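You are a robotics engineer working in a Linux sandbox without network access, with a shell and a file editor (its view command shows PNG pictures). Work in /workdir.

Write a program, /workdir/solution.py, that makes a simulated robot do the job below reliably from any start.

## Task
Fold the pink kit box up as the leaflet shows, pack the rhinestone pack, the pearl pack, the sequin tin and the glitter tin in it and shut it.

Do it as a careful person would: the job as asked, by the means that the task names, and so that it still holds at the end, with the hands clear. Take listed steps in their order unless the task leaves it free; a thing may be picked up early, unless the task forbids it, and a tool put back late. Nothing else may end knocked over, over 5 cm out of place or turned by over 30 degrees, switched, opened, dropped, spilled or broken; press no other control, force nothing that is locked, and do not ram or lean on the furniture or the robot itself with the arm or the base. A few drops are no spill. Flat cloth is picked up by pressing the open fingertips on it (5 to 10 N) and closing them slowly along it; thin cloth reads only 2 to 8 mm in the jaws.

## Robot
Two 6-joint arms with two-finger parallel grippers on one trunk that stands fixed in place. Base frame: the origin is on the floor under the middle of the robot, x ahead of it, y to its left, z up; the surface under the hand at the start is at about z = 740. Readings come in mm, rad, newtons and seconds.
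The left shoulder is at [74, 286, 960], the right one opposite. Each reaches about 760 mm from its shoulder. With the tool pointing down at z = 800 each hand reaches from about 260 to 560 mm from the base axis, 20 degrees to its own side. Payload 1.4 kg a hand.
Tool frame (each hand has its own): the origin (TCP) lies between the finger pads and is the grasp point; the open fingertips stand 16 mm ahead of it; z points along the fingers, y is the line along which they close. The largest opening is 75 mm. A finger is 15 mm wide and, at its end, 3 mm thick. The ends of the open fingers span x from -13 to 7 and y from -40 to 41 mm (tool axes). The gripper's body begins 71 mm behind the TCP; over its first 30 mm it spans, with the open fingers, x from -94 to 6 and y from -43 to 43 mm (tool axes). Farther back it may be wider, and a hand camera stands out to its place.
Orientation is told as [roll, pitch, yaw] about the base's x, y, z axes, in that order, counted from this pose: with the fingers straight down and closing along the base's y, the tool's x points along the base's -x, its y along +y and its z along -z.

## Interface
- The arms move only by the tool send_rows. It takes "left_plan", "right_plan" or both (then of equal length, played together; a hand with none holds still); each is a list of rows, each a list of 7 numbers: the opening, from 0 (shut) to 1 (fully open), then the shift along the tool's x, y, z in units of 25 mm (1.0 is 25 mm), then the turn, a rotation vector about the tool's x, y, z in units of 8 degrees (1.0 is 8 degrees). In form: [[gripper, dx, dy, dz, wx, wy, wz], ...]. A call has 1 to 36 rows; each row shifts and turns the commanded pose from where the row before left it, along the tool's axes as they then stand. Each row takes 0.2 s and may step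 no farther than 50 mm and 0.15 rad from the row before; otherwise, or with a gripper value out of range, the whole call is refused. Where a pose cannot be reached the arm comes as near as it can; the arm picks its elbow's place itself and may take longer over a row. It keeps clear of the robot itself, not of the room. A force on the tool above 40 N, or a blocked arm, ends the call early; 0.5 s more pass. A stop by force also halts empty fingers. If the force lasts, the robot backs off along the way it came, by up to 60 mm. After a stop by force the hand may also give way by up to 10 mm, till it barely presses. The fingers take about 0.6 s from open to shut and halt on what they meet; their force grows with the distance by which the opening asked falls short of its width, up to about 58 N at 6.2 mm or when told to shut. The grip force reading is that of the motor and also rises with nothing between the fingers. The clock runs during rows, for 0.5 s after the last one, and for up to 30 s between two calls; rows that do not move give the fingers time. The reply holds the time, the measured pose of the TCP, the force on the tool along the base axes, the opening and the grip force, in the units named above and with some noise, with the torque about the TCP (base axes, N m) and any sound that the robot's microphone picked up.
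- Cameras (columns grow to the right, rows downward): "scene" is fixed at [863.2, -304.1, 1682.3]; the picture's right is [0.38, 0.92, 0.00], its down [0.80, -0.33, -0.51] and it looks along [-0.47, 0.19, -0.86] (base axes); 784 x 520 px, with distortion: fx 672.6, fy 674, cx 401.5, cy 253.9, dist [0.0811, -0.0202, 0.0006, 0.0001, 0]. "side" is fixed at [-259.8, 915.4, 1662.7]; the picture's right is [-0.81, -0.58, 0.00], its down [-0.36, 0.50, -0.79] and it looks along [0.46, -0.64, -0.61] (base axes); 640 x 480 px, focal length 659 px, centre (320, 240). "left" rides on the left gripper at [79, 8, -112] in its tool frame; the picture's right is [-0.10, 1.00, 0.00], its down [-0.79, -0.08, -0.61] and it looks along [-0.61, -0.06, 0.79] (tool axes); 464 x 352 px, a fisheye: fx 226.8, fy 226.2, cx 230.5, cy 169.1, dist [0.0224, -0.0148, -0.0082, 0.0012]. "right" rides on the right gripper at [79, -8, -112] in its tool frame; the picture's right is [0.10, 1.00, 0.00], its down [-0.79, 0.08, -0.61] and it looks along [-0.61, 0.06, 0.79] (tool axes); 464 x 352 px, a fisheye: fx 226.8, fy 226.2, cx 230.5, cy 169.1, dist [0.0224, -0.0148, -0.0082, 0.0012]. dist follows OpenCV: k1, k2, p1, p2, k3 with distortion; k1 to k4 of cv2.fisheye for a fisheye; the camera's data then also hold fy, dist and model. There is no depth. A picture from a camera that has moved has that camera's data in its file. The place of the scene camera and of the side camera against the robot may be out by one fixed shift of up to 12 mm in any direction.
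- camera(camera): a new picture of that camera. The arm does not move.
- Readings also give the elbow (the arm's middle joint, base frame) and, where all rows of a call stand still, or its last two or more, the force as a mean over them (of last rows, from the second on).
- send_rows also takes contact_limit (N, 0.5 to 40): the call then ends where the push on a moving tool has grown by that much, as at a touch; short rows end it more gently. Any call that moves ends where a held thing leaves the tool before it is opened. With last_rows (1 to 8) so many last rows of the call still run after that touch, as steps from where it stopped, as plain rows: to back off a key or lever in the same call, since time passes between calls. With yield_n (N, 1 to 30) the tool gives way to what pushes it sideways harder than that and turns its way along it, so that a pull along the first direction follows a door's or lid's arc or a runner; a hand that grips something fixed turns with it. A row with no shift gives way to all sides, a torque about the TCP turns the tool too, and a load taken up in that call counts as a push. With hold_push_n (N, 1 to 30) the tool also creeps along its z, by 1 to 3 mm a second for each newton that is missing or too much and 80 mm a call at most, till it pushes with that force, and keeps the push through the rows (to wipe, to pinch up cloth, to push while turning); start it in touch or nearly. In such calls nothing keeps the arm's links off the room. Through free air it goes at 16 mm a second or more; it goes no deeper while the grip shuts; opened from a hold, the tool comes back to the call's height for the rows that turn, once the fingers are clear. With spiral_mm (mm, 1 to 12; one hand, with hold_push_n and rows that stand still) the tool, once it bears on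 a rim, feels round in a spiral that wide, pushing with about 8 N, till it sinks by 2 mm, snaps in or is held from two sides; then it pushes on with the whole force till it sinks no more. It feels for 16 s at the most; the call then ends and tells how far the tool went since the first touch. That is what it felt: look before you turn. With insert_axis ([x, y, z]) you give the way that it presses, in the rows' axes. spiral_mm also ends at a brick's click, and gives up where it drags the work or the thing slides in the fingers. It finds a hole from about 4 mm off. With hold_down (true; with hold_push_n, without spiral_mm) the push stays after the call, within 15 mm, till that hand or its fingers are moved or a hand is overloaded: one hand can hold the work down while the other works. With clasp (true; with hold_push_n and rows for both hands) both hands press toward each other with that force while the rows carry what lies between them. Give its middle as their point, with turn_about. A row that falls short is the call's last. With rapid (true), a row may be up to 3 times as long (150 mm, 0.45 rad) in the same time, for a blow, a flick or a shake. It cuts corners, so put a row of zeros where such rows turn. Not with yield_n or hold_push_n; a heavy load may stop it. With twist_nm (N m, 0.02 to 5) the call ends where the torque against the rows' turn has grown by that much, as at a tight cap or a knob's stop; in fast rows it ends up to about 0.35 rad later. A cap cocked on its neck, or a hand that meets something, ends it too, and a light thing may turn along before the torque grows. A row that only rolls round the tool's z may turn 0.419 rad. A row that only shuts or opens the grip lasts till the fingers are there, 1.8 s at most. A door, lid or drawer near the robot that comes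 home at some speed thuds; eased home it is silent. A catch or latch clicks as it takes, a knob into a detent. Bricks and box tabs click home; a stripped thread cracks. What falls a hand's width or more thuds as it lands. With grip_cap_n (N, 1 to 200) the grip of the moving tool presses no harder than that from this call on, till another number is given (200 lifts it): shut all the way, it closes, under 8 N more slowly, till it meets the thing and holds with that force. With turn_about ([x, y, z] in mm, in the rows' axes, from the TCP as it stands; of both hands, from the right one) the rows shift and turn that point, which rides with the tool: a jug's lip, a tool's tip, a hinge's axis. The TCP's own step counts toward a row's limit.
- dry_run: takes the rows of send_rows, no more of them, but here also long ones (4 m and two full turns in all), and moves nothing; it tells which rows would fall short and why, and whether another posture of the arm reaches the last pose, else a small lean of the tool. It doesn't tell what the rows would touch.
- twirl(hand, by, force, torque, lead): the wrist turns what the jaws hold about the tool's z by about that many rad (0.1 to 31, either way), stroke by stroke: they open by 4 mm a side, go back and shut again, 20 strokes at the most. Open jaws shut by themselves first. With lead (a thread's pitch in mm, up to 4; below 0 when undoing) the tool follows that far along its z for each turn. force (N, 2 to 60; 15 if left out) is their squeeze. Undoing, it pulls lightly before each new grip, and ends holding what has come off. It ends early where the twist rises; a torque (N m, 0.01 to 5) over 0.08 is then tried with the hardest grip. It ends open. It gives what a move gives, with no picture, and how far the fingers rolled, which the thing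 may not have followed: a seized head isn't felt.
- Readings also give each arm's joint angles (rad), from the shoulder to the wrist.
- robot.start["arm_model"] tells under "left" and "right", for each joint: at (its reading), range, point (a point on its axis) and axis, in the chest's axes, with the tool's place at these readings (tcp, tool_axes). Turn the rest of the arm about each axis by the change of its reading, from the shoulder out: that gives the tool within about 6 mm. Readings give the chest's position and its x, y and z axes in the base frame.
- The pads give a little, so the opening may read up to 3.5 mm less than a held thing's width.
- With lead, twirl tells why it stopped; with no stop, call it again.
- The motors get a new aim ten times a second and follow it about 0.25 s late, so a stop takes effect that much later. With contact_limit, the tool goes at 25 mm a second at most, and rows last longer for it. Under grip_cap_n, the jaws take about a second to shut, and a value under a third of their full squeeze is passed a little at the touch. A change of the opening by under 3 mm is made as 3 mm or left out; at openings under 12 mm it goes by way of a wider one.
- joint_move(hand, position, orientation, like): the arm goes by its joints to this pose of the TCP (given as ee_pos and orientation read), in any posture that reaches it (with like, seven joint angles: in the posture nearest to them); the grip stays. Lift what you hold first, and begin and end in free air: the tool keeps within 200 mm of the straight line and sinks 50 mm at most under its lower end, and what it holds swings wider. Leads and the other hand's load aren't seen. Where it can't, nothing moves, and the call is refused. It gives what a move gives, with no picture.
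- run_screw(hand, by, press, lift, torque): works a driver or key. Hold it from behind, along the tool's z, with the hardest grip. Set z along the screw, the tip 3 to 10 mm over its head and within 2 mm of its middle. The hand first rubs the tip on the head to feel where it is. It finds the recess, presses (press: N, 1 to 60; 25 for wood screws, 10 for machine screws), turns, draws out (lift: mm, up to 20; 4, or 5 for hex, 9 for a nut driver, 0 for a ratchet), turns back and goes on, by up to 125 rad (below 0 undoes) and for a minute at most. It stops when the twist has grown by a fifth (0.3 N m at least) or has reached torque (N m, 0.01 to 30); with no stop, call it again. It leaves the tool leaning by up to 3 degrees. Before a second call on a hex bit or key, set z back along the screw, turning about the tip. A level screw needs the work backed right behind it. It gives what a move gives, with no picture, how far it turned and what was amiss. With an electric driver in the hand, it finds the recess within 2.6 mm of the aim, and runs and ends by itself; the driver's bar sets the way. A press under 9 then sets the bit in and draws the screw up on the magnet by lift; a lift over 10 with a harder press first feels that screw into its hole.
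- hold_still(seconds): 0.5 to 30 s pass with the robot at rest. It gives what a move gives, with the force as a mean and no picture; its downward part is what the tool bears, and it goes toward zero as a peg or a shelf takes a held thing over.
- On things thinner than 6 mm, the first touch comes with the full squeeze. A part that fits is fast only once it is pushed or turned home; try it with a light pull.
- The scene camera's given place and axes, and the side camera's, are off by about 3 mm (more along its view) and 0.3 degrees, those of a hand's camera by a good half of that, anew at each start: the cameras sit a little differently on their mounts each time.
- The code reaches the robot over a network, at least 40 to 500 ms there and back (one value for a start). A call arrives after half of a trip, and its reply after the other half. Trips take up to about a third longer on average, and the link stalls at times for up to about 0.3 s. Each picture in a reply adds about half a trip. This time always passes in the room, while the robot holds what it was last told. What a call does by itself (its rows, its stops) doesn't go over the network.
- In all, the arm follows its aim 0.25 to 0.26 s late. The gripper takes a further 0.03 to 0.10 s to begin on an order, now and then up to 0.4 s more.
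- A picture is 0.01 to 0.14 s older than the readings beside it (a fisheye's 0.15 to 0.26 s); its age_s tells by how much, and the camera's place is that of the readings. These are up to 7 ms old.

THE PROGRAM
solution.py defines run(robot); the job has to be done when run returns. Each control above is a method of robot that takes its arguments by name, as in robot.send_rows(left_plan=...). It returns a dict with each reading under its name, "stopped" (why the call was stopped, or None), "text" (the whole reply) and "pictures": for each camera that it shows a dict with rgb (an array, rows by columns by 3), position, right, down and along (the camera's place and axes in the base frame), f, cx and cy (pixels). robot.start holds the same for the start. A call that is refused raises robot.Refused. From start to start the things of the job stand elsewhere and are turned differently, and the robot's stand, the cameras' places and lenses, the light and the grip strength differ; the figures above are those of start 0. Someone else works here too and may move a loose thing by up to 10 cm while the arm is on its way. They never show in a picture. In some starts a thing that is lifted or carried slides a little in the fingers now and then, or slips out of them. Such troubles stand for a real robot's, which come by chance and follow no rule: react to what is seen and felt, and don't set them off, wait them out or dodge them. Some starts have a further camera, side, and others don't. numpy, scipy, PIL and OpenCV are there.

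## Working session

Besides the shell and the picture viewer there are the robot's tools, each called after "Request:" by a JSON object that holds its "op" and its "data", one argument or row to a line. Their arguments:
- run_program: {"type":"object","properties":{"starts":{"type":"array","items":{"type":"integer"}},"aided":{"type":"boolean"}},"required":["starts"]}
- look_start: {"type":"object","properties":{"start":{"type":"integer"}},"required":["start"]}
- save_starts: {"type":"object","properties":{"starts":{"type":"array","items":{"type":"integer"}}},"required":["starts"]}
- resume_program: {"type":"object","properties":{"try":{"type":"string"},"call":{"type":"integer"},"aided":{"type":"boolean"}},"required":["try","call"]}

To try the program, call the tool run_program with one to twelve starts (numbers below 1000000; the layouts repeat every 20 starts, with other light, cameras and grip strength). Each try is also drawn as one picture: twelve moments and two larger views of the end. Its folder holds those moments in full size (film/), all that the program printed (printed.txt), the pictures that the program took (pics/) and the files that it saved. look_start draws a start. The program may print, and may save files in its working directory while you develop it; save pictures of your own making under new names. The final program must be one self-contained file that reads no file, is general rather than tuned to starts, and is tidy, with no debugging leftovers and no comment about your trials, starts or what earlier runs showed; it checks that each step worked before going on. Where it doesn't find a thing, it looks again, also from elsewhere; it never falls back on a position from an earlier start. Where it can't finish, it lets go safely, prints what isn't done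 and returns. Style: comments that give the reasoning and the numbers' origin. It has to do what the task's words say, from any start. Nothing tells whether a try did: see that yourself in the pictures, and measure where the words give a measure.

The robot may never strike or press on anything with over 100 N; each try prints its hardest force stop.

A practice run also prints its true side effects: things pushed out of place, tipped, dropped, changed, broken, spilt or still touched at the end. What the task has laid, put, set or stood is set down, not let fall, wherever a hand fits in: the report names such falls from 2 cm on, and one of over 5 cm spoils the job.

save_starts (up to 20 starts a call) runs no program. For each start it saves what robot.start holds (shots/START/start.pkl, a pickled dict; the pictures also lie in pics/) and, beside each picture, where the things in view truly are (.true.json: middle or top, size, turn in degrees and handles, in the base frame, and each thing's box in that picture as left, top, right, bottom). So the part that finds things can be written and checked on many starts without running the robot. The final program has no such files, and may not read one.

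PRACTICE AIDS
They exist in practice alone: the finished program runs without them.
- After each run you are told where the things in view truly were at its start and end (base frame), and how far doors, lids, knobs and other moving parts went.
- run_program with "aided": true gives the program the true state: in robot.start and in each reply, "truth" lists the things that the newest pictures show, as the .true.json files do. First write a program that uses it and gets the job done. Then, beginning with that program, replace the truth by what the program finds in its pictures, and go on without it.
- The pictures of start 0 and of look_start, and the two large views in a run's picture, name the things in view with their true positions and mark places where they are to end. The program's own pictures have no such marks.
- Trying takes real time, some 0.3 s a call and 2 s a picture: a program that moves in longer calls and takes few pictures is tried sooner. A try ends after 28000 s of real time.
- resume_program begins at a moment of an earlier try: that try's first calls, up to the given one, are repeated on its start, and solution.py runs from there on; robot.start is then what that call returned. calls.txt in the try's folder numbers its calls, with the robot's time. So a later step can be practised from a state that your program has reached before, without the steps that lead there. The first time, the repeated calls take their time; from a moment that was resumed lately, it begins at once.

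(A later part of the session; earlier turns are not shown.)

```bash
cd /workdir && cat src/12_pack.py src/13_shut.py
```

```text
# ---------------------------------------------------------------- packing

SLOTS = [(u, 4 + v, 1.5) for u, v in itertools.product((-31, 31), (34, -34))]  # quarters of the box's floor
HANDY = (380, 30)  # where both arms reach into the box
PAD = np.array([-4, 0, 9])  # in tool axes, the middle of the part of a pad that gets beside a thing


def carries(rig, box, thing, pick, place, by, spots, cost):
    """Ways to take the thing with the hand turned to pick, and to set it on a spot with the hand turned to place.

    The hand leans only about the jaws' line, alike at both ends, so that the thing stays level."""
    middle, ways = thing.T[:3, 3], []

    def held_at(point, yaw, level):
        """The fingertips' lowest corner is at this level."""
        R = lean(yaw, yaw, by)
        p = point - R @ PAD
        p[:, 2] = level - np.minimum((R @ [5, 0, 16])[:, 2], (R @ [-10, 0, 16])[:, 2])
        return pose(R, p)

    jaws = spin(2, np.radians(pick)) @ Y
    width = np.full(len(by), 45) if thing.round else 2 * (thing.half / (np.abs(jaws @ thing.T[:3, :2]) + 1e-6)).min(1)
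    # The fingertips stay 3.5 mm above whatever lies under them.
    over_board = np.maximum(inside(rig.board, middle + 32 * jaws), inside(rig.board, middle - 32 * jaws)) > -14
    bottom = middle[2] - 9
    level = np.maximum(bottom, np.where(over_board, LEVEL - 1.5, 0)) + 3.5
    grasp, put = held_at(middle, pick, level), held_at(spots, place, spots[:, 2] + level - bottom)
    cost = cost + 0.35 * abs(by) + 2 * (level - bottom - 3.5) + 0.5 * (width - width.min())
    for arm in rig.arms:
        inward = (arm.foot - middle) * [1, 1, 0]  # far out, the hand can rise only by drawing in
        above = 65 * Z + unit(inward) * np.clip(np.linalg.norm(inward) - 490, 0, 45)
        G = np.stack([shift(above) @ grasp, grasp, put, shift(68 * Z) @ put, shift(22 * Z) @ grasp], 1)
        # A hand that is already above it had better stay as it is turned.
        there = (np.linalg.norm(G[:, 0, :3, 3] - arm.goal[:3, 3], axis=1) < 25) & (G[:, 0, :3, 0] @ arm.goal[:3, 0] > 0.98)
        ways += rig.ways(arm, G, cost - 8 * there, width.min() + 3, [box], [width], but=[thing.name])[:1]
    return best(ways, f"carry the {thing.name}")


def plan_pack(rig, box, thing):
    """A pack is taken across its 42 mm and laid lengthwise, which leaves room for the fingers between the rows."""
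    taken = [other.in_box[:3, 3] for other in rig.things if other.in_box is not None]
    slots = np.array([slot for slot in SLOTS if all(np.linalg.norm(slot - at) > 45 for at in taken)] or SLOTS)
    turns = np.arange(0, 360, 30) if thing.round else heading(thing.T[:3, 1]) + np.array([0, 180])
    pick, place, by, slot = grid(turns, np.arange(0, 360, 90), [0, -10, 10, -20, 20, -30, 30], np.arange(len(slots)))
    cost = 6 * (place % 180 == 0) * (not thing.round) - 0.03 * slots[slot] @ [0.5, 1, 0]  # the far slots first
    return carries(rig, box, thing, pick, heading(box.T[:3, 0]) + place, by, app(box.T, slots[slot]), cost)


def plan_fetch(rig, box, thing):
    """A thing that cannot be packed from where it lies is first set down on a handier spot of the board.

    For that the hand may lean farther than the box's walls would allow, and take a pack askew or by its ends."""
    u, v = grid(np.arange(-120, 121, 30), np.arange(-390, 391, 30))
    spots = app(rig.board, np.column_stack([u, v, 0 * u - 1.5]))
    reach = np.min([np.hypot(*(spots - arm.foot)[:, :2].T) for arm in rig.arms], 0)
    distance = np.linalg.norm(spots - thing.T[:3, 3], axis=1)
    room = rig.card_room(box, spots[:, None] + 9 * Z, np.array([38]), [thing.name])
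    cost = 0.03 * distance + 0.2 * short(room, 45) + 0.1 * abs(reach - 430)
    k = [i for i in np.argsort(cost) if room[i] > 5 and distance[i] > 50 and reach[i] < 510][:8]
    if not k:
        raise Failed(f"there is no room for the {thing.name}")
    turns = heading(thing.T[:3, 1]) + np.add.outer([0, 90, 180, 270], [0, -30, 30] if thing.round else [0, -18, 18]).ravel()
    pick, turn, by, i = grid(turns, [0, -35, 35, -70, 70], [0, -20, 20, -32, 32, 38, -42, -50], k)
    return carries(rig, box, thing, pick, pick + turn, by, spots[i], cost[i] + 0.03 * abs(turn))


def is_packed(rig, thing):
    """Flat on the box's floor, and far enough from its walls to let the lid's wings and flap by."""
    corners = app(inv(rig.box.T) @ thing.T, thing.corners)
    return bool((np.abs(corners[:, :2] - [0, 5]) < [71, 75]).all())


def pick(rig, thing, plan):
    """Finds the thing again from just above it and takes it. Returns the way that it is then to go."""
    way = plan(rig.box)
    for _ in tries(4, f"the {thing.name} keeps moving"):
        rig.park(rig.other(way.arm))
        rig.travel(way.arm, way.poses[0], 75)
        if not thing.find([rig.view(way.arm.hand)], rig.board, rig.box):
            find_thing(rig, thing)
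        way = plan(rig.box)
        distance, angle = gap(way.arm.goal, way.poses[0])
        if distance < 15 and angle < 0.6:
            break
    arm = way.arm
    arm.to(way.poses[0], 10, grip=min(75, way.choice[0] + 21), rows=2).to(way.poses[4], 12).to(way.poses[1], 6).to()
    rig.play()
    arm.to(grip=0, rows=7)
    rig.play(grip_cap_n=20)
    if arm.width < 12:
        raise Failed(f"the {thing.name} was missed")
    return way


def carry(rig, thing, way):
    """Sets the thing down on its spot, or back where it was if the way there fails."""
    arm, in_hand = way.arm, inv(way.poses[1]) @ thing.T
    thing.T = None
    for above, down in ((way.poses[3], way.poses[2]), (way.poses[0], way.poses[1])):
        try:
            rig.travel(arm, above, floor=840)
            arm.to(shift(14 * Z) @ down, 10).to(shift(-2 * Z) @ down, 4).to(rows=2)
            rig.play()
            break
        except Slipped:
            raise
        except Failed as trouble:
            print("putting it back:", trouble)
            arm.cancel()
    thing.T = arm.pose @ in_hand
    arm.to(grip=arm.width + 1).to(grip=min(75, max(arm.width, way.choice[0]) + 9), rows=3).to(above, 12)
    rig.play(grip_cap_n=200)
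    return arm


def clear_the_blank(rig):
    """The blank creeps toward the robot while its first side is folded, and could push a thing out of reach."""
    for thing in rig.things:
        if thing.T[0, 3] < 245 and rig.box.room(*thing.balls()) < 45:
            with rig.recovering():
                carry(rig, thing, pick(rig, thing, functools.partial(plan_fetch, rig, thing=thing)))


def pack(rig, name):
    thing = next(thing for thing in rig.things if thing.name == name)
    plan, fetch = (functools.partial(planner, rig, thing=thing) for planner in (plan_pack, plan_fetch))
    for tried in tries(8, f"the {name} is not packed"):
        with rig.recovering():
            find_thing(rig, thing)
            direct = choose_site(rig, plan, HANDY, 25)[0]
            if direct > 45 + 30 * tried and choose_site(rig, fetch, HANDY, 45)[0] + 15 < direct:
                bring(rig, fetch, HANDY, 45)
                carry(rig, thing, pick(rig, thing, fetch))
                continue
            bring(rig, plan, HANDY, 25)
            arm = carry(rig, thing, pick(rig, thing, plan))
            if thing.find(rig.look([rig.view(arm.hand)]), rig.board, rig.box) and is_packed(rig, thing):
                thing.in_box = inv(rig.box.T) @ thing.T
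                return


# ---------------------------------------------------------------- shutting

LID_FLAPS = ["lid flap", "left lid wing", "right lid wing"]
LID = carried("back wall")
TRAY = [name for name in NAMES if name not in LID]
WALL, LID_LENGTH, BOX_LENGTH = 53, 163.5, 173
AJAR = (32, 26, 20, 16, 13)  # the lid's steps while its flap is held in; the flap's edge passes the wall's top at 17


def lid_states(walls, lids):
    """The lid's flap stands as it has sprung back, unless it is in the box."""
    return [{"back wall": wall, "lid": lid, "lid flap": 66.0 if wall + lid < 160 else 90.0}
            for wall, lid in zip(*grid(walls, lids))]


def behind_lid(angle, radius):
    """x and z, from the back wall's crease, of a fingertip behind the lid. The wall turns by 90 degrees, then the lid."""
    if angle <= 90:
        return polar(radius + WALL, angle) + polar(5, angle - 90)
    return polar(radius, angle) + [4 * math.sin(math.radians(angle)), WALL - 1.5 * math.cos(math.radians(angle))]


def straddle(ajar):
    """The open jaws with the inner fingertip on the lid and the outer one behind the back wall, 12 mm below its top."""
    outer, along = np.array([3.5, WALL - 12]), polar(1, 180 - ajar)
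    p = polar(1.5, 90 - ajar) + [0, WALL] - outer
    p = p + along * (math.sqrt((p @ along) ** 2 - p @ p + 75 ** 2) - p @ along)
    return *(outer + p), heading(-p), 75


def on_flap(ajar, flap):
    """x and z, from the front wall's crease, of the shut fingertips on the flap's face, 32 mm down its 46."""
    hinge = [2.5 - BOX_LENGTH, WALL - 1.5]
    return hinge + polar(LID_LENGTH, ajar) + polar(32, ajar - flap) + polar(1.5, ajar - flap + 90)


def lid_path(box):
    """In under the lid's end, up behind it and down with it, the fingers leaning so that only their tips touch."""
    if box.angles["back wall"] + box.angles["lid"] > 70:
        # A lid that has been over before bends more easily than its wall, so the outer finger has to push that up.
        return [(x, z, -44, 75) for x, z in ((130, 150), (130, 93), (90, 93), (10, 93))] + [straddle(36)]
    path = [(255, 130, -52, 0), (250, 22, -52, 0), (195, 22, -52, 0), (180, 40, -52, 0)]
    for angle in range(22, 143, 6):
        radius, tilt = np.interp(angle, [90, 136], [120, 58]), np.interp(angle, [45, 80, 110, 142], [-52, -42, -42, -28])
        path.append((*behind_lid(angle, radius), tilt, 0))
    return path + [(*behind_lid(142, 58), tilt, 75) for tilt in (-28, -44)] + [straddle(36)]


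def tuck_path(ajar, flap, peak=114):
    """The flap is pushed in past the front wall by its face; its edge would stick on a finger."""
    points = [on_flap(ajar, flap) + [28, 25]] + [on_flap(ajar, angle) for angle in np.linspace(flap - 15, peak, 6)]
    points += [on_flap(lower, peak) for lower in AJAR[1:]]
    return [(*point, -35, 0) for point in points + [points[-1] + [45, 22], (85, 120)]]


def lies_flat(box):
    """Whether the lid's end is too low for a finger to get under it."""
    return app(box.frames()["lid"], [0, 303, 0])[2] < LEVEL + 42


def plan_hook(rig, arm, box):
    """A fingertip is hooked over the front wall, clear of the lid's flap. Before that, the tray may be tipped up by it."""
    F, (flip, roll) = box.crease("front wall"), grid([1, -1], ROLLS)
    grip, hook = jaws_at(F, 0, flip, roll, 0, 0, -3.5, 30), jaws_at(F, 0, flip, roll, -35, 10, -5, 55)
    G = [grip @ shift(-45 * Z), grip, rolled(box.T, -88, 13) @ grip] if lies_flat(box) else [hook @ shift(-45 * Z)]
    G = np.stack(G + [shift(18 * Z) @ hook, hook], 1)
    ways = rig.ways(arm, G, 0.2 * abs(roll), 28, [box], [], but=FRONT + EARS[2:] + ["base"], push=15)
    return best(ways, "hold the tray")


def plan_tuck(rig, arm, box, *angles):
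    return best(along_crease(rig, arm, box, "front wall", tuck_path(*angles), 0, NAMES), "tuck the flap in")


def plan_shut(rig, box):
    """The arm on the lid's side brings the lid over. The other one holds the tray and then tucks the flap in."""
    arm = min(rig.arms, key=lambda arm: np.linalg.norm(arm.foot - app(box.T, [0, 300, 0])))
    other, path = rig.other(arm), lid_path(box) + [straddle(ajar) for ajar in AJAR + (0,)]
    way = best(along_crease(rig, arm, box, "back wall", path, 0, NAMES, push=6), "bring the lid over")
    holder, tucker = plan_hook(rig, other, box), plan_tuck(rig, other, box, AJAR[0], 68)
    clear = min(rig.mutual(arm, way.q[:-6], 75, holder.q[-1], 10).min(),
                rig.mutual(arm, way.q[-6:-1], 75, tucker.q[-7:-2], 0).min())
    if clear < 5:
        raise Failed("the arms would meet over the lid")
    return way._replace(score=0.5 * (way.score + holder.score + tucker.score) + 0.4 * short(clear, 30), holder=holder)


def bring_lid_over(rig, way):
    """Leaves the lid some 36 degrees ajar, held down by the inner fingertip, with the outer one behind the back wall."""
    arm, holder, hold, path = way.arm, way.holder.arm, way.holder.poses, lid_path(rig.box)
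    flat = lies_flat(rig.box)
    rig.park(arm)
    if flat:
        rig.grip(way.holder)
        holder.to(hold[2], 4)
        rig.play()
    rig.travel(arm, way.poses[0], path[0][3], floor=900)
    arm.to(way.poses[1], 15).to(way.poses[2], 10)
    rig.play()
    if flat:
        holder.to(hold[1], 4).to(grip=24, rows=3).to(hold[0], 15)
        rig.play()
    else:
        rig.travel(holder, hold[0], 24)
    rig.look([rig.view(holder.hand)], only=TRAY)  # the tray shifts as it is put down
    (*_, above, hook), F = plan_hook(rig, holder, rig.box).poses, rig.box.crease("back wall")
    holder.to(above, 15, grip=10).to(hook, 4, -3 * Z).to(push=-15 * Z)
    rig.play()
    for x, z, tilt, width in path[3:]:
        G = jaws_at(F, 0, *way.choice, tilt, width, x, z)
        arm.to(G, 8 if width else 12, grip=width, rows=5 if width else 1)
    rig.box = rig.box.folded({"back wall": 90, "lid": 51})
    rig.play()
    away = -rig.box.T[:3, 1]
    holder.to(push=0 * Z).to(shift(15 * away + 10 * Z) @ hook, 8)
    holder.toward(shift(60 * away + 30 * Z) @ hook, 20, grip=0).toward(shift(90 * away + 70 * Z) @ hook, 15)
    rig.play()


def tuck(rig, way):
    """The flap is held in, past upright, until its edge is below the front wall's top; then it rubs down that wall."""
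    arm, tucker, inward, F = way.arm, rig.other(way.arm), rig.box.T[:3, 1], rig.box.crease("back wall")
    lid = [jaws_at(F, 0, *way.choice, tilt, width, x, z) for x, z, tilt, width in map(straddle, AJAR + (0,))]
    arm.touch = app(inv(lid[0]), app(F, np.insert(straddle(AJAR[0])[:2], 1, 0)))
    for tried in tries(4, "the lid's flap does not go in"):
        arm.to(lid[0], 4, -2 * Z)
        rig.play()
        rig.box = rig.box.folded({"lid": 56})
        rig.look([rig.view(tucker.hand)], any_angle("lid", 44, 70), any_angle("lid flap", 40, 80))
        push = plan_tuck(rig, tucker, rig.box, 90 - rig.box.angles["lid"], rig.box.angles["lid flap"], 114 + 4 * tried).poses
        tucker.to(push[0], 12).to(push[1], 6)
        for G, force in zip(push[2:7], (0, 1, 2, 2.5, 3)):  # what the crease takes; the other hand pushes back alike
            tucker.to(G, 20, force * (inward - Z / 3), rows=3)
            arm.to(push=-force * inward - 2 * Z, rows=3)
        for G, beside in zip(lid[1:], push[7:-2]):
            arm.to(G, 20, rows=5)
            tucker.to(beside, 20, rows=5)
            rig.play()
            if landed := tucker.lag()[2] > 11:  # the flap's edge stands on the wall's top
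                break
        tucker.to(shift(np.maximum(app(tucker.pose, TIP) - app(push[-3], TIP), 0) * Z) @ push[-2], 8, 0 * Z)
        arm.to(push=-2 * Z, rows=3)
        tucker.to(push[-1], 15)
        rig.play()
        if not landed:
            arm.to(lid[-1], 3, -12 * Z)
            rig.play()
            rig.wait(8)
            arm.to(push=0 * Z).to(lid[0], 4)  # the lid follows the finger up, unless its flap holds it
            rig.play()
            rig.box = rig.box.folded({"lid": 90, "lid flap": 90})
            rig.look([rig.view(tucker.hand)], lid_states([89.0], np.arange(44, 96, 2.0)))
            if rig.box.angles["lid"] > 70:
                break
    arm.toward(shift(50 * Z + 5 * inward) @ arm.goal, 8).toward(shift(30 * Z + 90 * inward) @ arm.goal, 20)
    rig.play()


def press_lid(rig):
    """With its flap in, the lid only has to be pushed home. Near its front, 8 N do that."""
    top, ways = app(rig.box.T, [0, -50, WALL]), []
    for arm in rig.arms:
        R, turn, by = leans(arm, top, np.arange(-90, 91, 30), [0, 15, 30])
        G = np.stack([standing(R, top + z * Z) for z in (65, 0)], 1)
        ways += rig.ways(arm, G, 0.3 * by + 0.01 * abs(turn), 0, [rig.box], [], but=NAMES, push=8)[:1]
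    way = best(ways, "press the lid")
    rig.park(rig.other(way.arm))
    rig.travel(way.arm, way.poses[0], 0)
    way.arm.to(way.poses[1], 5).to(push=-8 * Z)
    rig.play()
    rig.wait(10)
    way.arm.to(push=0 * Z).to(way.poses[0], 10)
    rig.box = rig.box.folded({"back wall": 88, "lid": 94, "lid flap": 86})
    rig.play()


def shut(rig):
    states, presses = lid_states(np.arange(0, 91, 6.0), np.arange(0, 97, 6.0)), 0
    for tried in tries(8, "the lid does not stay shut"):
        with rig.recovering():
            rig.park(*rig.arms)
            rig.look([], states)
            if tried:
                rig.look([rig.peer(app(rig.box.T, [0, -50, 50]), rig.box.T[:3, :3] @ [-60, -130, 230])], states)
            ajar = 180 - rig.box.angles["back wall"] - rig.box.angles["lid"]
            if ajar > 18:
                way, presses = bring(rig, lambda box: plan_shut(rig, box)), 0
                bring_lid_over(rig, way)
                tuck(rig, way)
            elif presses and ajar < 4 + 2 * presses:  # the pictures give it to some degrees
                return
            else:
                press_lid(rig)
                presses += 1


# ---------------------------------------------------------------- the job

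STEPS = ([("finding the blank", get_ready), ("making room", clear_the_blank), ("the sides", raise_sides),
          ("the ears", fold_ears), ("the front wall", raise_front), ("the inner wall", lock_front)]
         + [(f"the {name}", functools.partial(raise_flap, name=name)) for name in LID_FLAPS]
         + [(f"packing the {thing.name}", functools.partial(pack, name=thing.name)) for thing in kit()]
         + [("shutting the lid", shut)])


def run(robot):
    rig = Rig(robot)
    for i, (what, step) in enumerate(STEPS):
        try:
            step(rig)
        except Failed as trouble:
            rig.let_go()
            print(f"Gave up: {trouble}. Not done: {', '.join(what for what, _ in STEPS[i:])}.")
            break
        print("Done:", what)
    with contextlib.suppress(Failed):
        rig.park(*rig.arms)
```

```bash
cd /workdir && cat src/00_head.py src/01_geo.py src/02_arm.py
```

```text
"""Folds the pink kit box, packs the two packs and the two tins in it and shuts it.

The program keeps a model of the box (its place and the angle of every crease) and fits it to the
pictures after every step. The flat blank also serves as the target on which the cameras and both
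arms are calibrated. Folded card springs back, so flaps are bent well past their place and held
there; only the lid's flap is left springy, since its push on the front wall keeps the lid shut.
Lengths are in mm, forces in N, and angles in degrees unless they belong to joints.
"""
import collections
import contextlib
import functools
import itertools
import math

import cv2
import numpy as np
from scipy.optimize import least_squares
from scipy.spatial.transform import Rotation

# ---------------------------------------------------------------- geometry

X, Y, Z = np.eye(3)
DOWN = np.diag([-1.0, 1.0, -1.0])  # the tool's axes at orientation [0, 0, 0]


class Failed(Exception):
    """A step cannot be done, or did not work."""


class Stopped(Failed):
    """The robot ended a move early."""


class Slipped(Stopped):
    """The robot ended a move because what was between the fingers has left them."""


def unit(v):
    v = np.asarray(v, float)
    return v / np.linalg.norm(v, axis=-1, keepdims=True)


def expm(w):
    return Rotation.from_rotvec(w).as_matrix()


def rotvec(R):
    return Rotation.from_matrix(R).as_rotvec()


def spin(axis, angle):
    """Rotation(s) about the x, y or z axis (0, 1, 2), in rad."""
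    angle = np.asarray(angle, float)
    R = np.zeros(angle.shape + (3, 3))
    i, j = (axis + 1) % 3, (axis + 2) % 3
    R[..., axis, axis] = 1
    R[..., i, i] = R[..., j, j] = np.cos(angle)
    R[..., j, i] = np.sin(angle)
    R[..., i, j] = -R[..., j, i]
    return R


def rot(axis, degrees):
    return expm(np.multiply.outer(np.radians(degrees), unit(axis)))


def pose(R, p):
    R, p = np.asarray(R, float), np.asarray(p, float)
    T = np.zeros(np.broadcast_shapes(R.shape[:-2], p.shape[:-1]) + (4, 4))
    T[..., :3, :3], T[..., :3, 3], T[..., 3, 3] = R, p, 1
    return T


def shift(p):
    return pose(np.eye(3), p)


def twist(x):
    return pose(expm(x[3:]), x[:3])


def inv(T):
    R = np.swapaxes(T[..., :3, :3], -1, -2)
    return pose(R, -(R @ T[..., :3, 3:])[..., 0])


def app(T, p):
    """Point(s) p moved by the pose(s) T."""
    p = np.asarray(p, float)
    if p.ndim == 1:
        return T[..., :3, :3] @ p + T[..., :3, 3]
    return p @ np.swapaxes(T[..., :3, :3], -1, -2) + T[..., None, :3, 3]


def square(M):
    """The rotation nearest to a matrix of rounded axes."""
    U, _, V = np.linalg.svd(M)
    return U @ V


def between(A, B, t):
    """Pose(s) at the fraction(s) t of the straight way from A to B."""
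    turn = np.multiply.outer(t, rotvec(A[:3, :3].T @ B[:3, :3]))
    return pose(A[:3, :3] @ expm(turn), A[:3, 3] + np.multiply.outer(t, B[:3, 3] - A[:3, 3]))


def gap(A, B):
    """Distance (mm) and angle (rad) between two poses."""
    return np.linalg.norm(A[:3, 3] - B[:3, 3]), np.linalg.norm(rotvec(A[:3, :3].T @ B[:3, :3]))


def heading(v):
    return math.degrees(math.atan2(v[1], v[0]))


def wrap(degrees):
    return (degrees + 180) % 360 - 180


def polar(radius, degrees):
    return radius * np.array([math.cos(math.radians(degrees)), math.sin(math.radians(degrees))])


def grid(*axes):
    """All combinations of these values, one flat array for each axis."""
    return [g.ravel() for g in np.meshgrid(*axes, indexing="ij")]


def lean(x_heading, toward=0, by=0):
    """Tool axes: x points to x_heading, then the fingers are leaned so that they point toward that heading."""
    x_heading, toward, by = np.radians(np.broadcast_arrays(x_heading, toward, by))
    return spin(2, toward) @ spin(1, -by) @ spin(2, x_heading - toward + math.pi) @ DOWN


def hinged(F, degrees):
    """The motion that folds about the crease F by this angle."""
    return F @ pose(spin(1, -math.radians(degrees)), np.zeros(3)) @ inv(F)


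def rolled(T, v, degrees):
    """The motion that tips a box about the line across it at this v, on the underside of its card."""
    line = T @ shift([0, v, -1.5])
    return line @ pose(rot(X, degrees), np.zeros(3)) @ inv(line)


def short(value, wanted):
    return np.maximum(wanted - value, 0)


def apart(middles, radii, other_middles, other_radii):
    """The least distance between two sets of balls."""
    squares = ((middles ** 2).sum(-1)[..., :, None] + (other_middles ** 2).sum(-1)[..., None, :]
               - 2 * middles @ np.swapaxes(other_middles, -1, -2))
    return (np.sqrt(np.maximum(squares, 0)) - radii[:, None] - other_radii).min((-1, -2))


# ---------------------------------------------------------------- the arms

JOINTS = [0, 1, 3, 4, 5, 6]  # the third of the seven readings is a dummy
AXES = (2, 1, 1, 1, 0, 2)  # yaw, three pitches, swing, roll
STIFFNESS = np.array([80, 80, 80, 10, 10, 10])  # N m per rad of the joints' servos
LAG = np.array([4, 15, 11, 10, 8, 7]) / 1000  # rad by which friction holds each joint back
TIP = np.array([-2.5, 0, 16])  # the middle of the fingertips' ends, in tool axes

# The readings come from the motors, so the true hand lies elsewhere. What explains that, with the
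# spread expected of each part: joint zeros, joint scales, sag (rad per m of lever), backlash,
# the place of the arm's foot and that of the tool.
ERROR_SPREAD = np.r_[[0.03, 0.03, 0.03, 0.07, 0.05, 0.05], [0.008] * 6, [0.01, 0.02, 0.02, 0.08, 0.08, 0.08],
                     [0.0015] * 6, [25.0] * 3, [0.012] * 3, [1.5] * 3, [0.006] * 3]
ERROR_MEAN = np.r_[[0, 0.01, 0.01, 0.04, 0, 0], [0] * 12, [-0.0027, -0.001, -0.001, -0.0015, -0.0005, -0.0005],
                   [20, 0, 0], [0] * 9]

# Balls that cover an arm: link (upper arm, forearm, two wrist links), place on the link, radius.
ARM_BALLS = np.array([
    [1, 130, 0, 0, 35], [1, 200, 0, 0, 35], [1, 264, 0, 0, 45], [2, 40, 0, 40, 40], [2, 90, 0, 38, 32],
    [2, 140, 0, 22, 35], [2, 195, 0, 12, 32], [2, 255, 0, -2, 49], [3, 39, 0, -26, 28], [3, 70, 0, -79, 34],
    [3, 19, 0, -79, 31], [4, 0, 0, 0, 33], [4, 0, 0, -32, 32]], float)
# Balls that cover the hand, in tool axes: place, radius, and how the ball moves with the jaws.
HAND_BALLS = np.array(
    [[-42, 0, -108, 32, 0], [84, 0, -116, 14, 0], [55, 0, -122, 8, 0], [25, 0, -128, 8, 0]]
    + [[x, s * y, z, r, s * jaw] for s in (1, -1) for x, y, z, r, jaw in [
        (-78, 27, -86, 17, 0), (-44, 27, -86, 17, 0), (-10, 27, -86, 17, 0),
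        (-6, 14, -58, 14, 1), (-32, 13, -58, 14, 1), (-58, 11, -60, 13, 1), (-84, 9, -62, 11, 1),
        (-4, 9, -34, 10, 1), (-22, 8, -32, 10, 1), (-40, 7, -40, 9, 1),
        (0, 5, -14, 6, 1), (-12, 5, -14, 6, 1), (-24, 5, -17, 6, 1), (1, 3, 0, 4, 1), (-13, 3, -1, 4, 1)]], float)


class Arm:
    """One arm: its kinematics, its errors as far as they are known, and what it was last told."""

    def __init__(self, start, hand):
        self.hand, self.side = hand, 1 if hand == "left" else -1
        self.take_model(start["arm_model"][hand], pose(square(np.array(start["chest axes"]).T), start["chest position"]))
        self.set_errors(np.zeros(len(ERROR_MEAN)))
        self.grip = 75.0
        self.touch = TIP  # where on the tool it pushes
        self.way = np.zeros(6)  # the way each joint last turned
        self.shots = []
        self.read(start)
        self.rebase()
        self.mount = inv(self.command) @ Cam(start["pictures"][hand]).T

    def take_model(self, model, chest):
        """Brings the given joints into the form: yaw, three pitches in one plane, swing, roll."""
        points = app(chest, np.array(model["point"])[JOINTS])
        axes = unit(np.array(model["axis"])[JOINTS] @ chest[:3, :3].T)
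        tool = chest @ pose(square(np.array(model["tool_axes"]).T), model["tcp"])
        self.q0, self.limits = np.array(model["at"])[JOINTS], np.array(model["range"])[JOINTS]
        out = np.cross(axes[1], Z)
        out *= np.sign(out @ (points[3] - points[0]))
        self.foot = points[0] * [1, 1, 0]
        plane = pose(spin(2, math.atan2(out[1], out[0])), self.foot)
        p, a, tool = app(inv(plane), points), axes @ plane[:3, :3], inv(plane) @ tool
        forward = a[4] * np.sign(a[4] @ (p[4] - p[3]))
        wrist = p[4] + forward * (forward @ (p[5] - p[4]))  # where the last two axes cross
        pitch = [math.atan2(-v[2], v[0]) for v in (p[2] - p[1], p[3] - p[2], forward)]
        hand = spin(1, -pitch[2]) @ tool[:3, :3] @ DOWN
        self.t0 = np.array([math.atan2(out[1], out[0]), pitch[0], pitch[1] - pitch[0], pitch[2] - pitch[1],
                            math.atan2(-hand[1, 2], hand[2, 2]), math.atan2(-hand[0, 1], hand[0, 0])])
        self.sign = np.sign([a[0, 2], a[1, 1], a[2, 1], a[3, 1], a[4] @ forward, -a[5] @ tool[:3, 2]])
        self.steps = np.array([self.foot, p[1] * [1, 0, 1], X * np.linalg.norm(p[2] - p[1]), X * np.linalg.norm(p[3] - p[2]),
                               spin(1, -pitch[2]) @ (wrist - p[3]) * [1, 0, 1], np.zeros(3)])
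        self.tool = np.eye(4)
        self.tool = inv(self.links(self.q0)[5]) @ plane @ tool

    def set_errors(self, e):
        self.errors = e
        self.backlash = e[18:24]
        self.foot_error = shift(self.foot + 900 * Z) @ twist(e[24:30]) @ shift(-self.foot - 900 * Z)
        self.tool_error = twist(e[30:36])

    def read(self, reply):
        self.motors = np.array(reply[self.hand + "_joint angles"])[JOINTS]
        self.width = reply[self.hand + "_width"]
        self.squeeze = reply[self.hand + "_grasp_force"]

    def rebase(self):
        """After a stop the robot takes the measured pose as its command."""
        self.sent = self.q, np.zeros(3), self.width if self.grip else 0.0
        self.command = self.nominal(self.motors)
        self.cancel()

    def cancel(self):
        """Forgets the rows that were queued but not sent."""
        self.queue = []
        self.q_goal, self.push, self.grip = self.sent

    @property
    def q(self):
        return self.motors + self.backlash * self.way

    @property
    def pose(self):
        return self.fk(self.q)

    @property
    def goal(self):
        return self.fk(self.q_goal)

    def links(self, q):
        t = self.t0 + self.sign * (np.asarray(q) - self.q0)
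        frames, T = [], np.eye(4)
        for i, axis in enumerate(AXES):
            T = T @ pose(spin(axis, t[..., i]), self.steps[i])
            frames.append(T)
        return frames

    def nominal(self, q):
        """The tool's pose as the robot reckons it."""
        return self.links(q)[5] @ self.tool

    def levers(self, q):
        """Lever (m) of the hand's weight about each joint."""
        frames = self.links(q)
        weight = app(frames[5] @ self.tool, [-35, 0, -110])
        return self.sign * np.stack([(np.cross(weight - T[..., :3, 3], -Z) * T[..., :3, axis]).sum(-1)
                                     for T, axis in zip(frames, AXES)], -1) / 1000

    def bend(self, q):
        e = self.errors
        return e[:6] + e[6:12] * (q - self.q0) + e[12:18] * self.levers(q)

    def true_links(self, q):
        return [self.foot_error @ T for T in self.links(q + self.bend(q))]

    def fk(self, q):
        """The tool's true pose."""
        return self.true_links(q)[5] @ self.tool @ self.tool_error

    def ik(self, G):
        """Joint angles for true pose(s), and how far (rad) they stay from the joints' ends."""
        F = inv(self.foot_error) @ G @ inv(self.tool @ self.tool_error)
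        w = F[..., :3, 3] - self.foot
        yaw = np.arctan2(w[..., 1], w[..., 0])
        R = spin(2, -yaw) @ F[..., :3, :3]
        pitch = np.arctan2(R[..., 0, 2], R[..., 2, 2])
        swing = np.arcsin(np.clip(-R[..., 1, 2], -1, 1))
        roll = np.arctan2(R[..., 1, 0], R[..., 1, 1])
        offset = spin(1, pitch) @ self.steps[4] + self.steps[1]
        out, down = np.hypot(w[..., 0], w[..., 1]) - offset[..., 0], offset[..., 2] - w[..., 2]
        l1, l2 = self.steps[2, 0], self.steps[3, 0]
        stretch = (out ** 2 + down ** 2 - l1 ** 2 - l2 ** 2) / (2 * l1 * l2)
        elbow = np.arccos(np.clip(stretch, -1, 1))
        shoulder = np.arctan2(down, out) - np.arctan2(l2 * np.sin(elbow), l1 + l2 * np.cos(elbow))
        t = np.stack([yaw, shoulder, elbow, pitch - shoulder - elbow, swing, roll], -1)
        true = self.q0 + self.sign * (t - self.t0)
        q = true - self.bend(true - self.bend(true))
        spare = np.minimum(q - self.limits[:, 0], self.limits[:, 1] - q).min(-1)
        # A straight elbow counts as an end, and so does a wrist that is truly bent back by 79 degrees: it may jam there.
        return q, np.min([spare, 3 * (0.97 - stretch), 2.6 * (1.38 - true[..., 3])], 0)

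    def balls(self, q, width, nominal=False):
        """Middles and radii of the balls that cover arm and hand."""
        frames = self.links(q) if nominal else self.true_links(q)
        arm = [app(frames[int(b[0])], b[1:4])[..., None, :] for b in ARM_BALLS]
        hand = HAND_BALLS[:, :3] + np.outer(HAND_BALLS[:, 4] * width / 2, Y)
        return np.concatenate(arm + [app(frames[5] @ self.tool, hand)], -2), np.r_[ARM_BALLS[:, 4], HAND_BALLS[:, 3]]

    def line(self, A, B, step):
        """Joint angles, one set a row, along the straight line between two poses."""
        distance, angle = gap(A, B)
        n = max(1, math.ceil(distance / step - 0.05), math.ceil(angle / min(0.1, step / 100)))
        q, spare = self.ik(between(A, B, np.arange(1, n + 1) / n))
        if spare.min() < min(0.035, self.ik(A)[1] - 0.01):
            raise Failed(f"the {self.hand} arm does not reach {B[:3, 3].round()}")
        return list(q)

    def swing(self, q0, q1, step=40):
        """Joint angles, one set a row, straight in the joints."""
        distance, angle = gap(self.fk(q0), self.fk(q1))
        n = max(1, math.ceil(1.2 * distance / step), math.ceil(angle / 0.09), math.ceil(np.abs(q1 - q0).max() / 0.1))
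        return list(np.linspace(q0, q1, n + 1)[1:])

    def add(self, path, push=None, grip=None):
        """Queues these joint angles. The push (N) and the opening (mm) change evenly on the way."""
        start = np.r_[self.push, self.grip]
        self.push = self.push if push is None else np.asarray(push, float)
        self.grip = self.grip if grip is None else grip
        for q, rest in zip(path, np.linspace(start, np.r_[self.push, self.grip], len(path) + 1)[1:]):
            self.queue.append((q, rest[:3], rest[3]))
        self.q_goal = self.queue[-1][0]
        return self

    def to(self, G=None, step=30, push=None, grip=None, rows=1):
        """Queues a straight move, in rows that change the push by 3 N at most."""
        A = self.goal
        G = A if G is None else G
        rows = max(rows, 0 if push is None else math.ceil(np.linalg.norm(push - self.push) / 3))
        path = self.line(A, G, step)
        if len(path) < rows:
            path = list(self.ik(between(A, G, np.arange(1, rows + 1) / rows))[0])
        return self.add(path, push, grip)

    def toward(self, G, step, **more):
        """Queues a move that draws back. Where the straight one is out of reach, the hand may turn and fall short."""
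        def misfit(q):
            T = self.fk(q)
            turn, spare = rotvec(T[:3, :3].T @ G[:3, :3]), self.ik(T)[1]
            return np.r_[app(T, TIP) - app(G, TIP), 80 * turn, 300 * short(spare, 0.2)]

        try:
            return self.to(G, step, **more)
        except Failed:
            return self.add(self.swing(self.q_goal, least_squares(misfit, self.q_goal, max_nfev=40).x, step), **more)

    def give(self, q, push):
        """How far the soft joints are bent by pushing with this force at the fingertip."""
        frames = self.true_links(q)
        tip = app(frames[5] @ self.tool, self.touch)
        torques = [(np.cross(tip - T[..., :3, 3], push) * T[..., :3, axis]).sum(-1) for T, axis in zip(frames, AXES)]
        return self.sign * np.stack(torques, -1) / 1000 / STIFFNESS

    def lead(self, q, push):
        """How far the commanded pose has to run ahead of the hand to make this push."""
        return np.linalg.norm((self.nominal(q + self.give(q, push)) - self.nominal(q))[..., :3, 3], axis=-1)

    def lag(self):
        """By how much the fingertips have stayed behind their goal."""
        return app(self.pose, TIP) - app(self.goal, TIP)

    def rows(self, count):
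        """The next rows of the queue. Each joint is told more by what friction, backlash and the push take."""
        rows, steps, self.queue = [], self.queue[:count], self.queue[count:]
        for q, push, grip in steps + steps[-1:] * (count - len(steps)):
            self.way = np.clip(self.way + (q - self.sent[0]) / 0.002, -1, 1)
            self.sent = q, push, grip
            T = self.nominal(np.clip(q + (LAG - self.backlash) * self.way + self.give(q, push),
                                     self.limits[:, 0] + 0.02, self.limits[:, 1] - 0.02))
            distance, angle = gap(self.command, T)
            T = between(self.command, T, min(1, 49 / max(distance, 1e-6), 0.147 / max(angle, 1e-6)))
            step, self.command = inv(self.command) @ T, T
            rows.append([float(v) for v in np.r_[np.clip(grip / 75, 0, 1), step[:3, 3] / 25,
                                                 np.degrees(rotvec(step[:3, :3])) / 8]])
        return rows

    def calibrate(self):
        """Fits the errors to the shots: tool poses seen by the hand camera, each with its weight matrix."""
        motors, ways, seen, weights = (np.array(x) for x in zip(*self.shots))
        unseen, at_start = inv(seen), self.nominal(self.q0)[:3, 3]

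        def misfit(x):
            self.set_errors(ERROR_MEAN + x * ERROR_SPREAD)
            T = self.fk(np.vstack([motors + self.backlash * ways, self.q0]))
            D = unseen @ T[:-1]
            e = weights @ np.concatenate([D[:, :3, 3], rotvec(D[:, :3, :3])], 1)[..., None]
            # In the start posture the fingertips are only some millimetres from their reading.
            return np.r_[e.ravel(), (T[-1, :3, 3] - at_start) / 7, x]

        fit = least_squares(misfit, (self.errors - ERROR_MEAN) / ERROR_SPREAD, loss="soft_l1", f_scale=2.5)
        left_over = np.linalg.norm(misfit(fit.x)[:6 * len(seen)].reshape(-1, 6), axis=1)
        if len(seen) > 4 and left_over.max() > 15:  # that picture was misread
            del self.shots[left_over.argmax()]
            self.calibrate()
```

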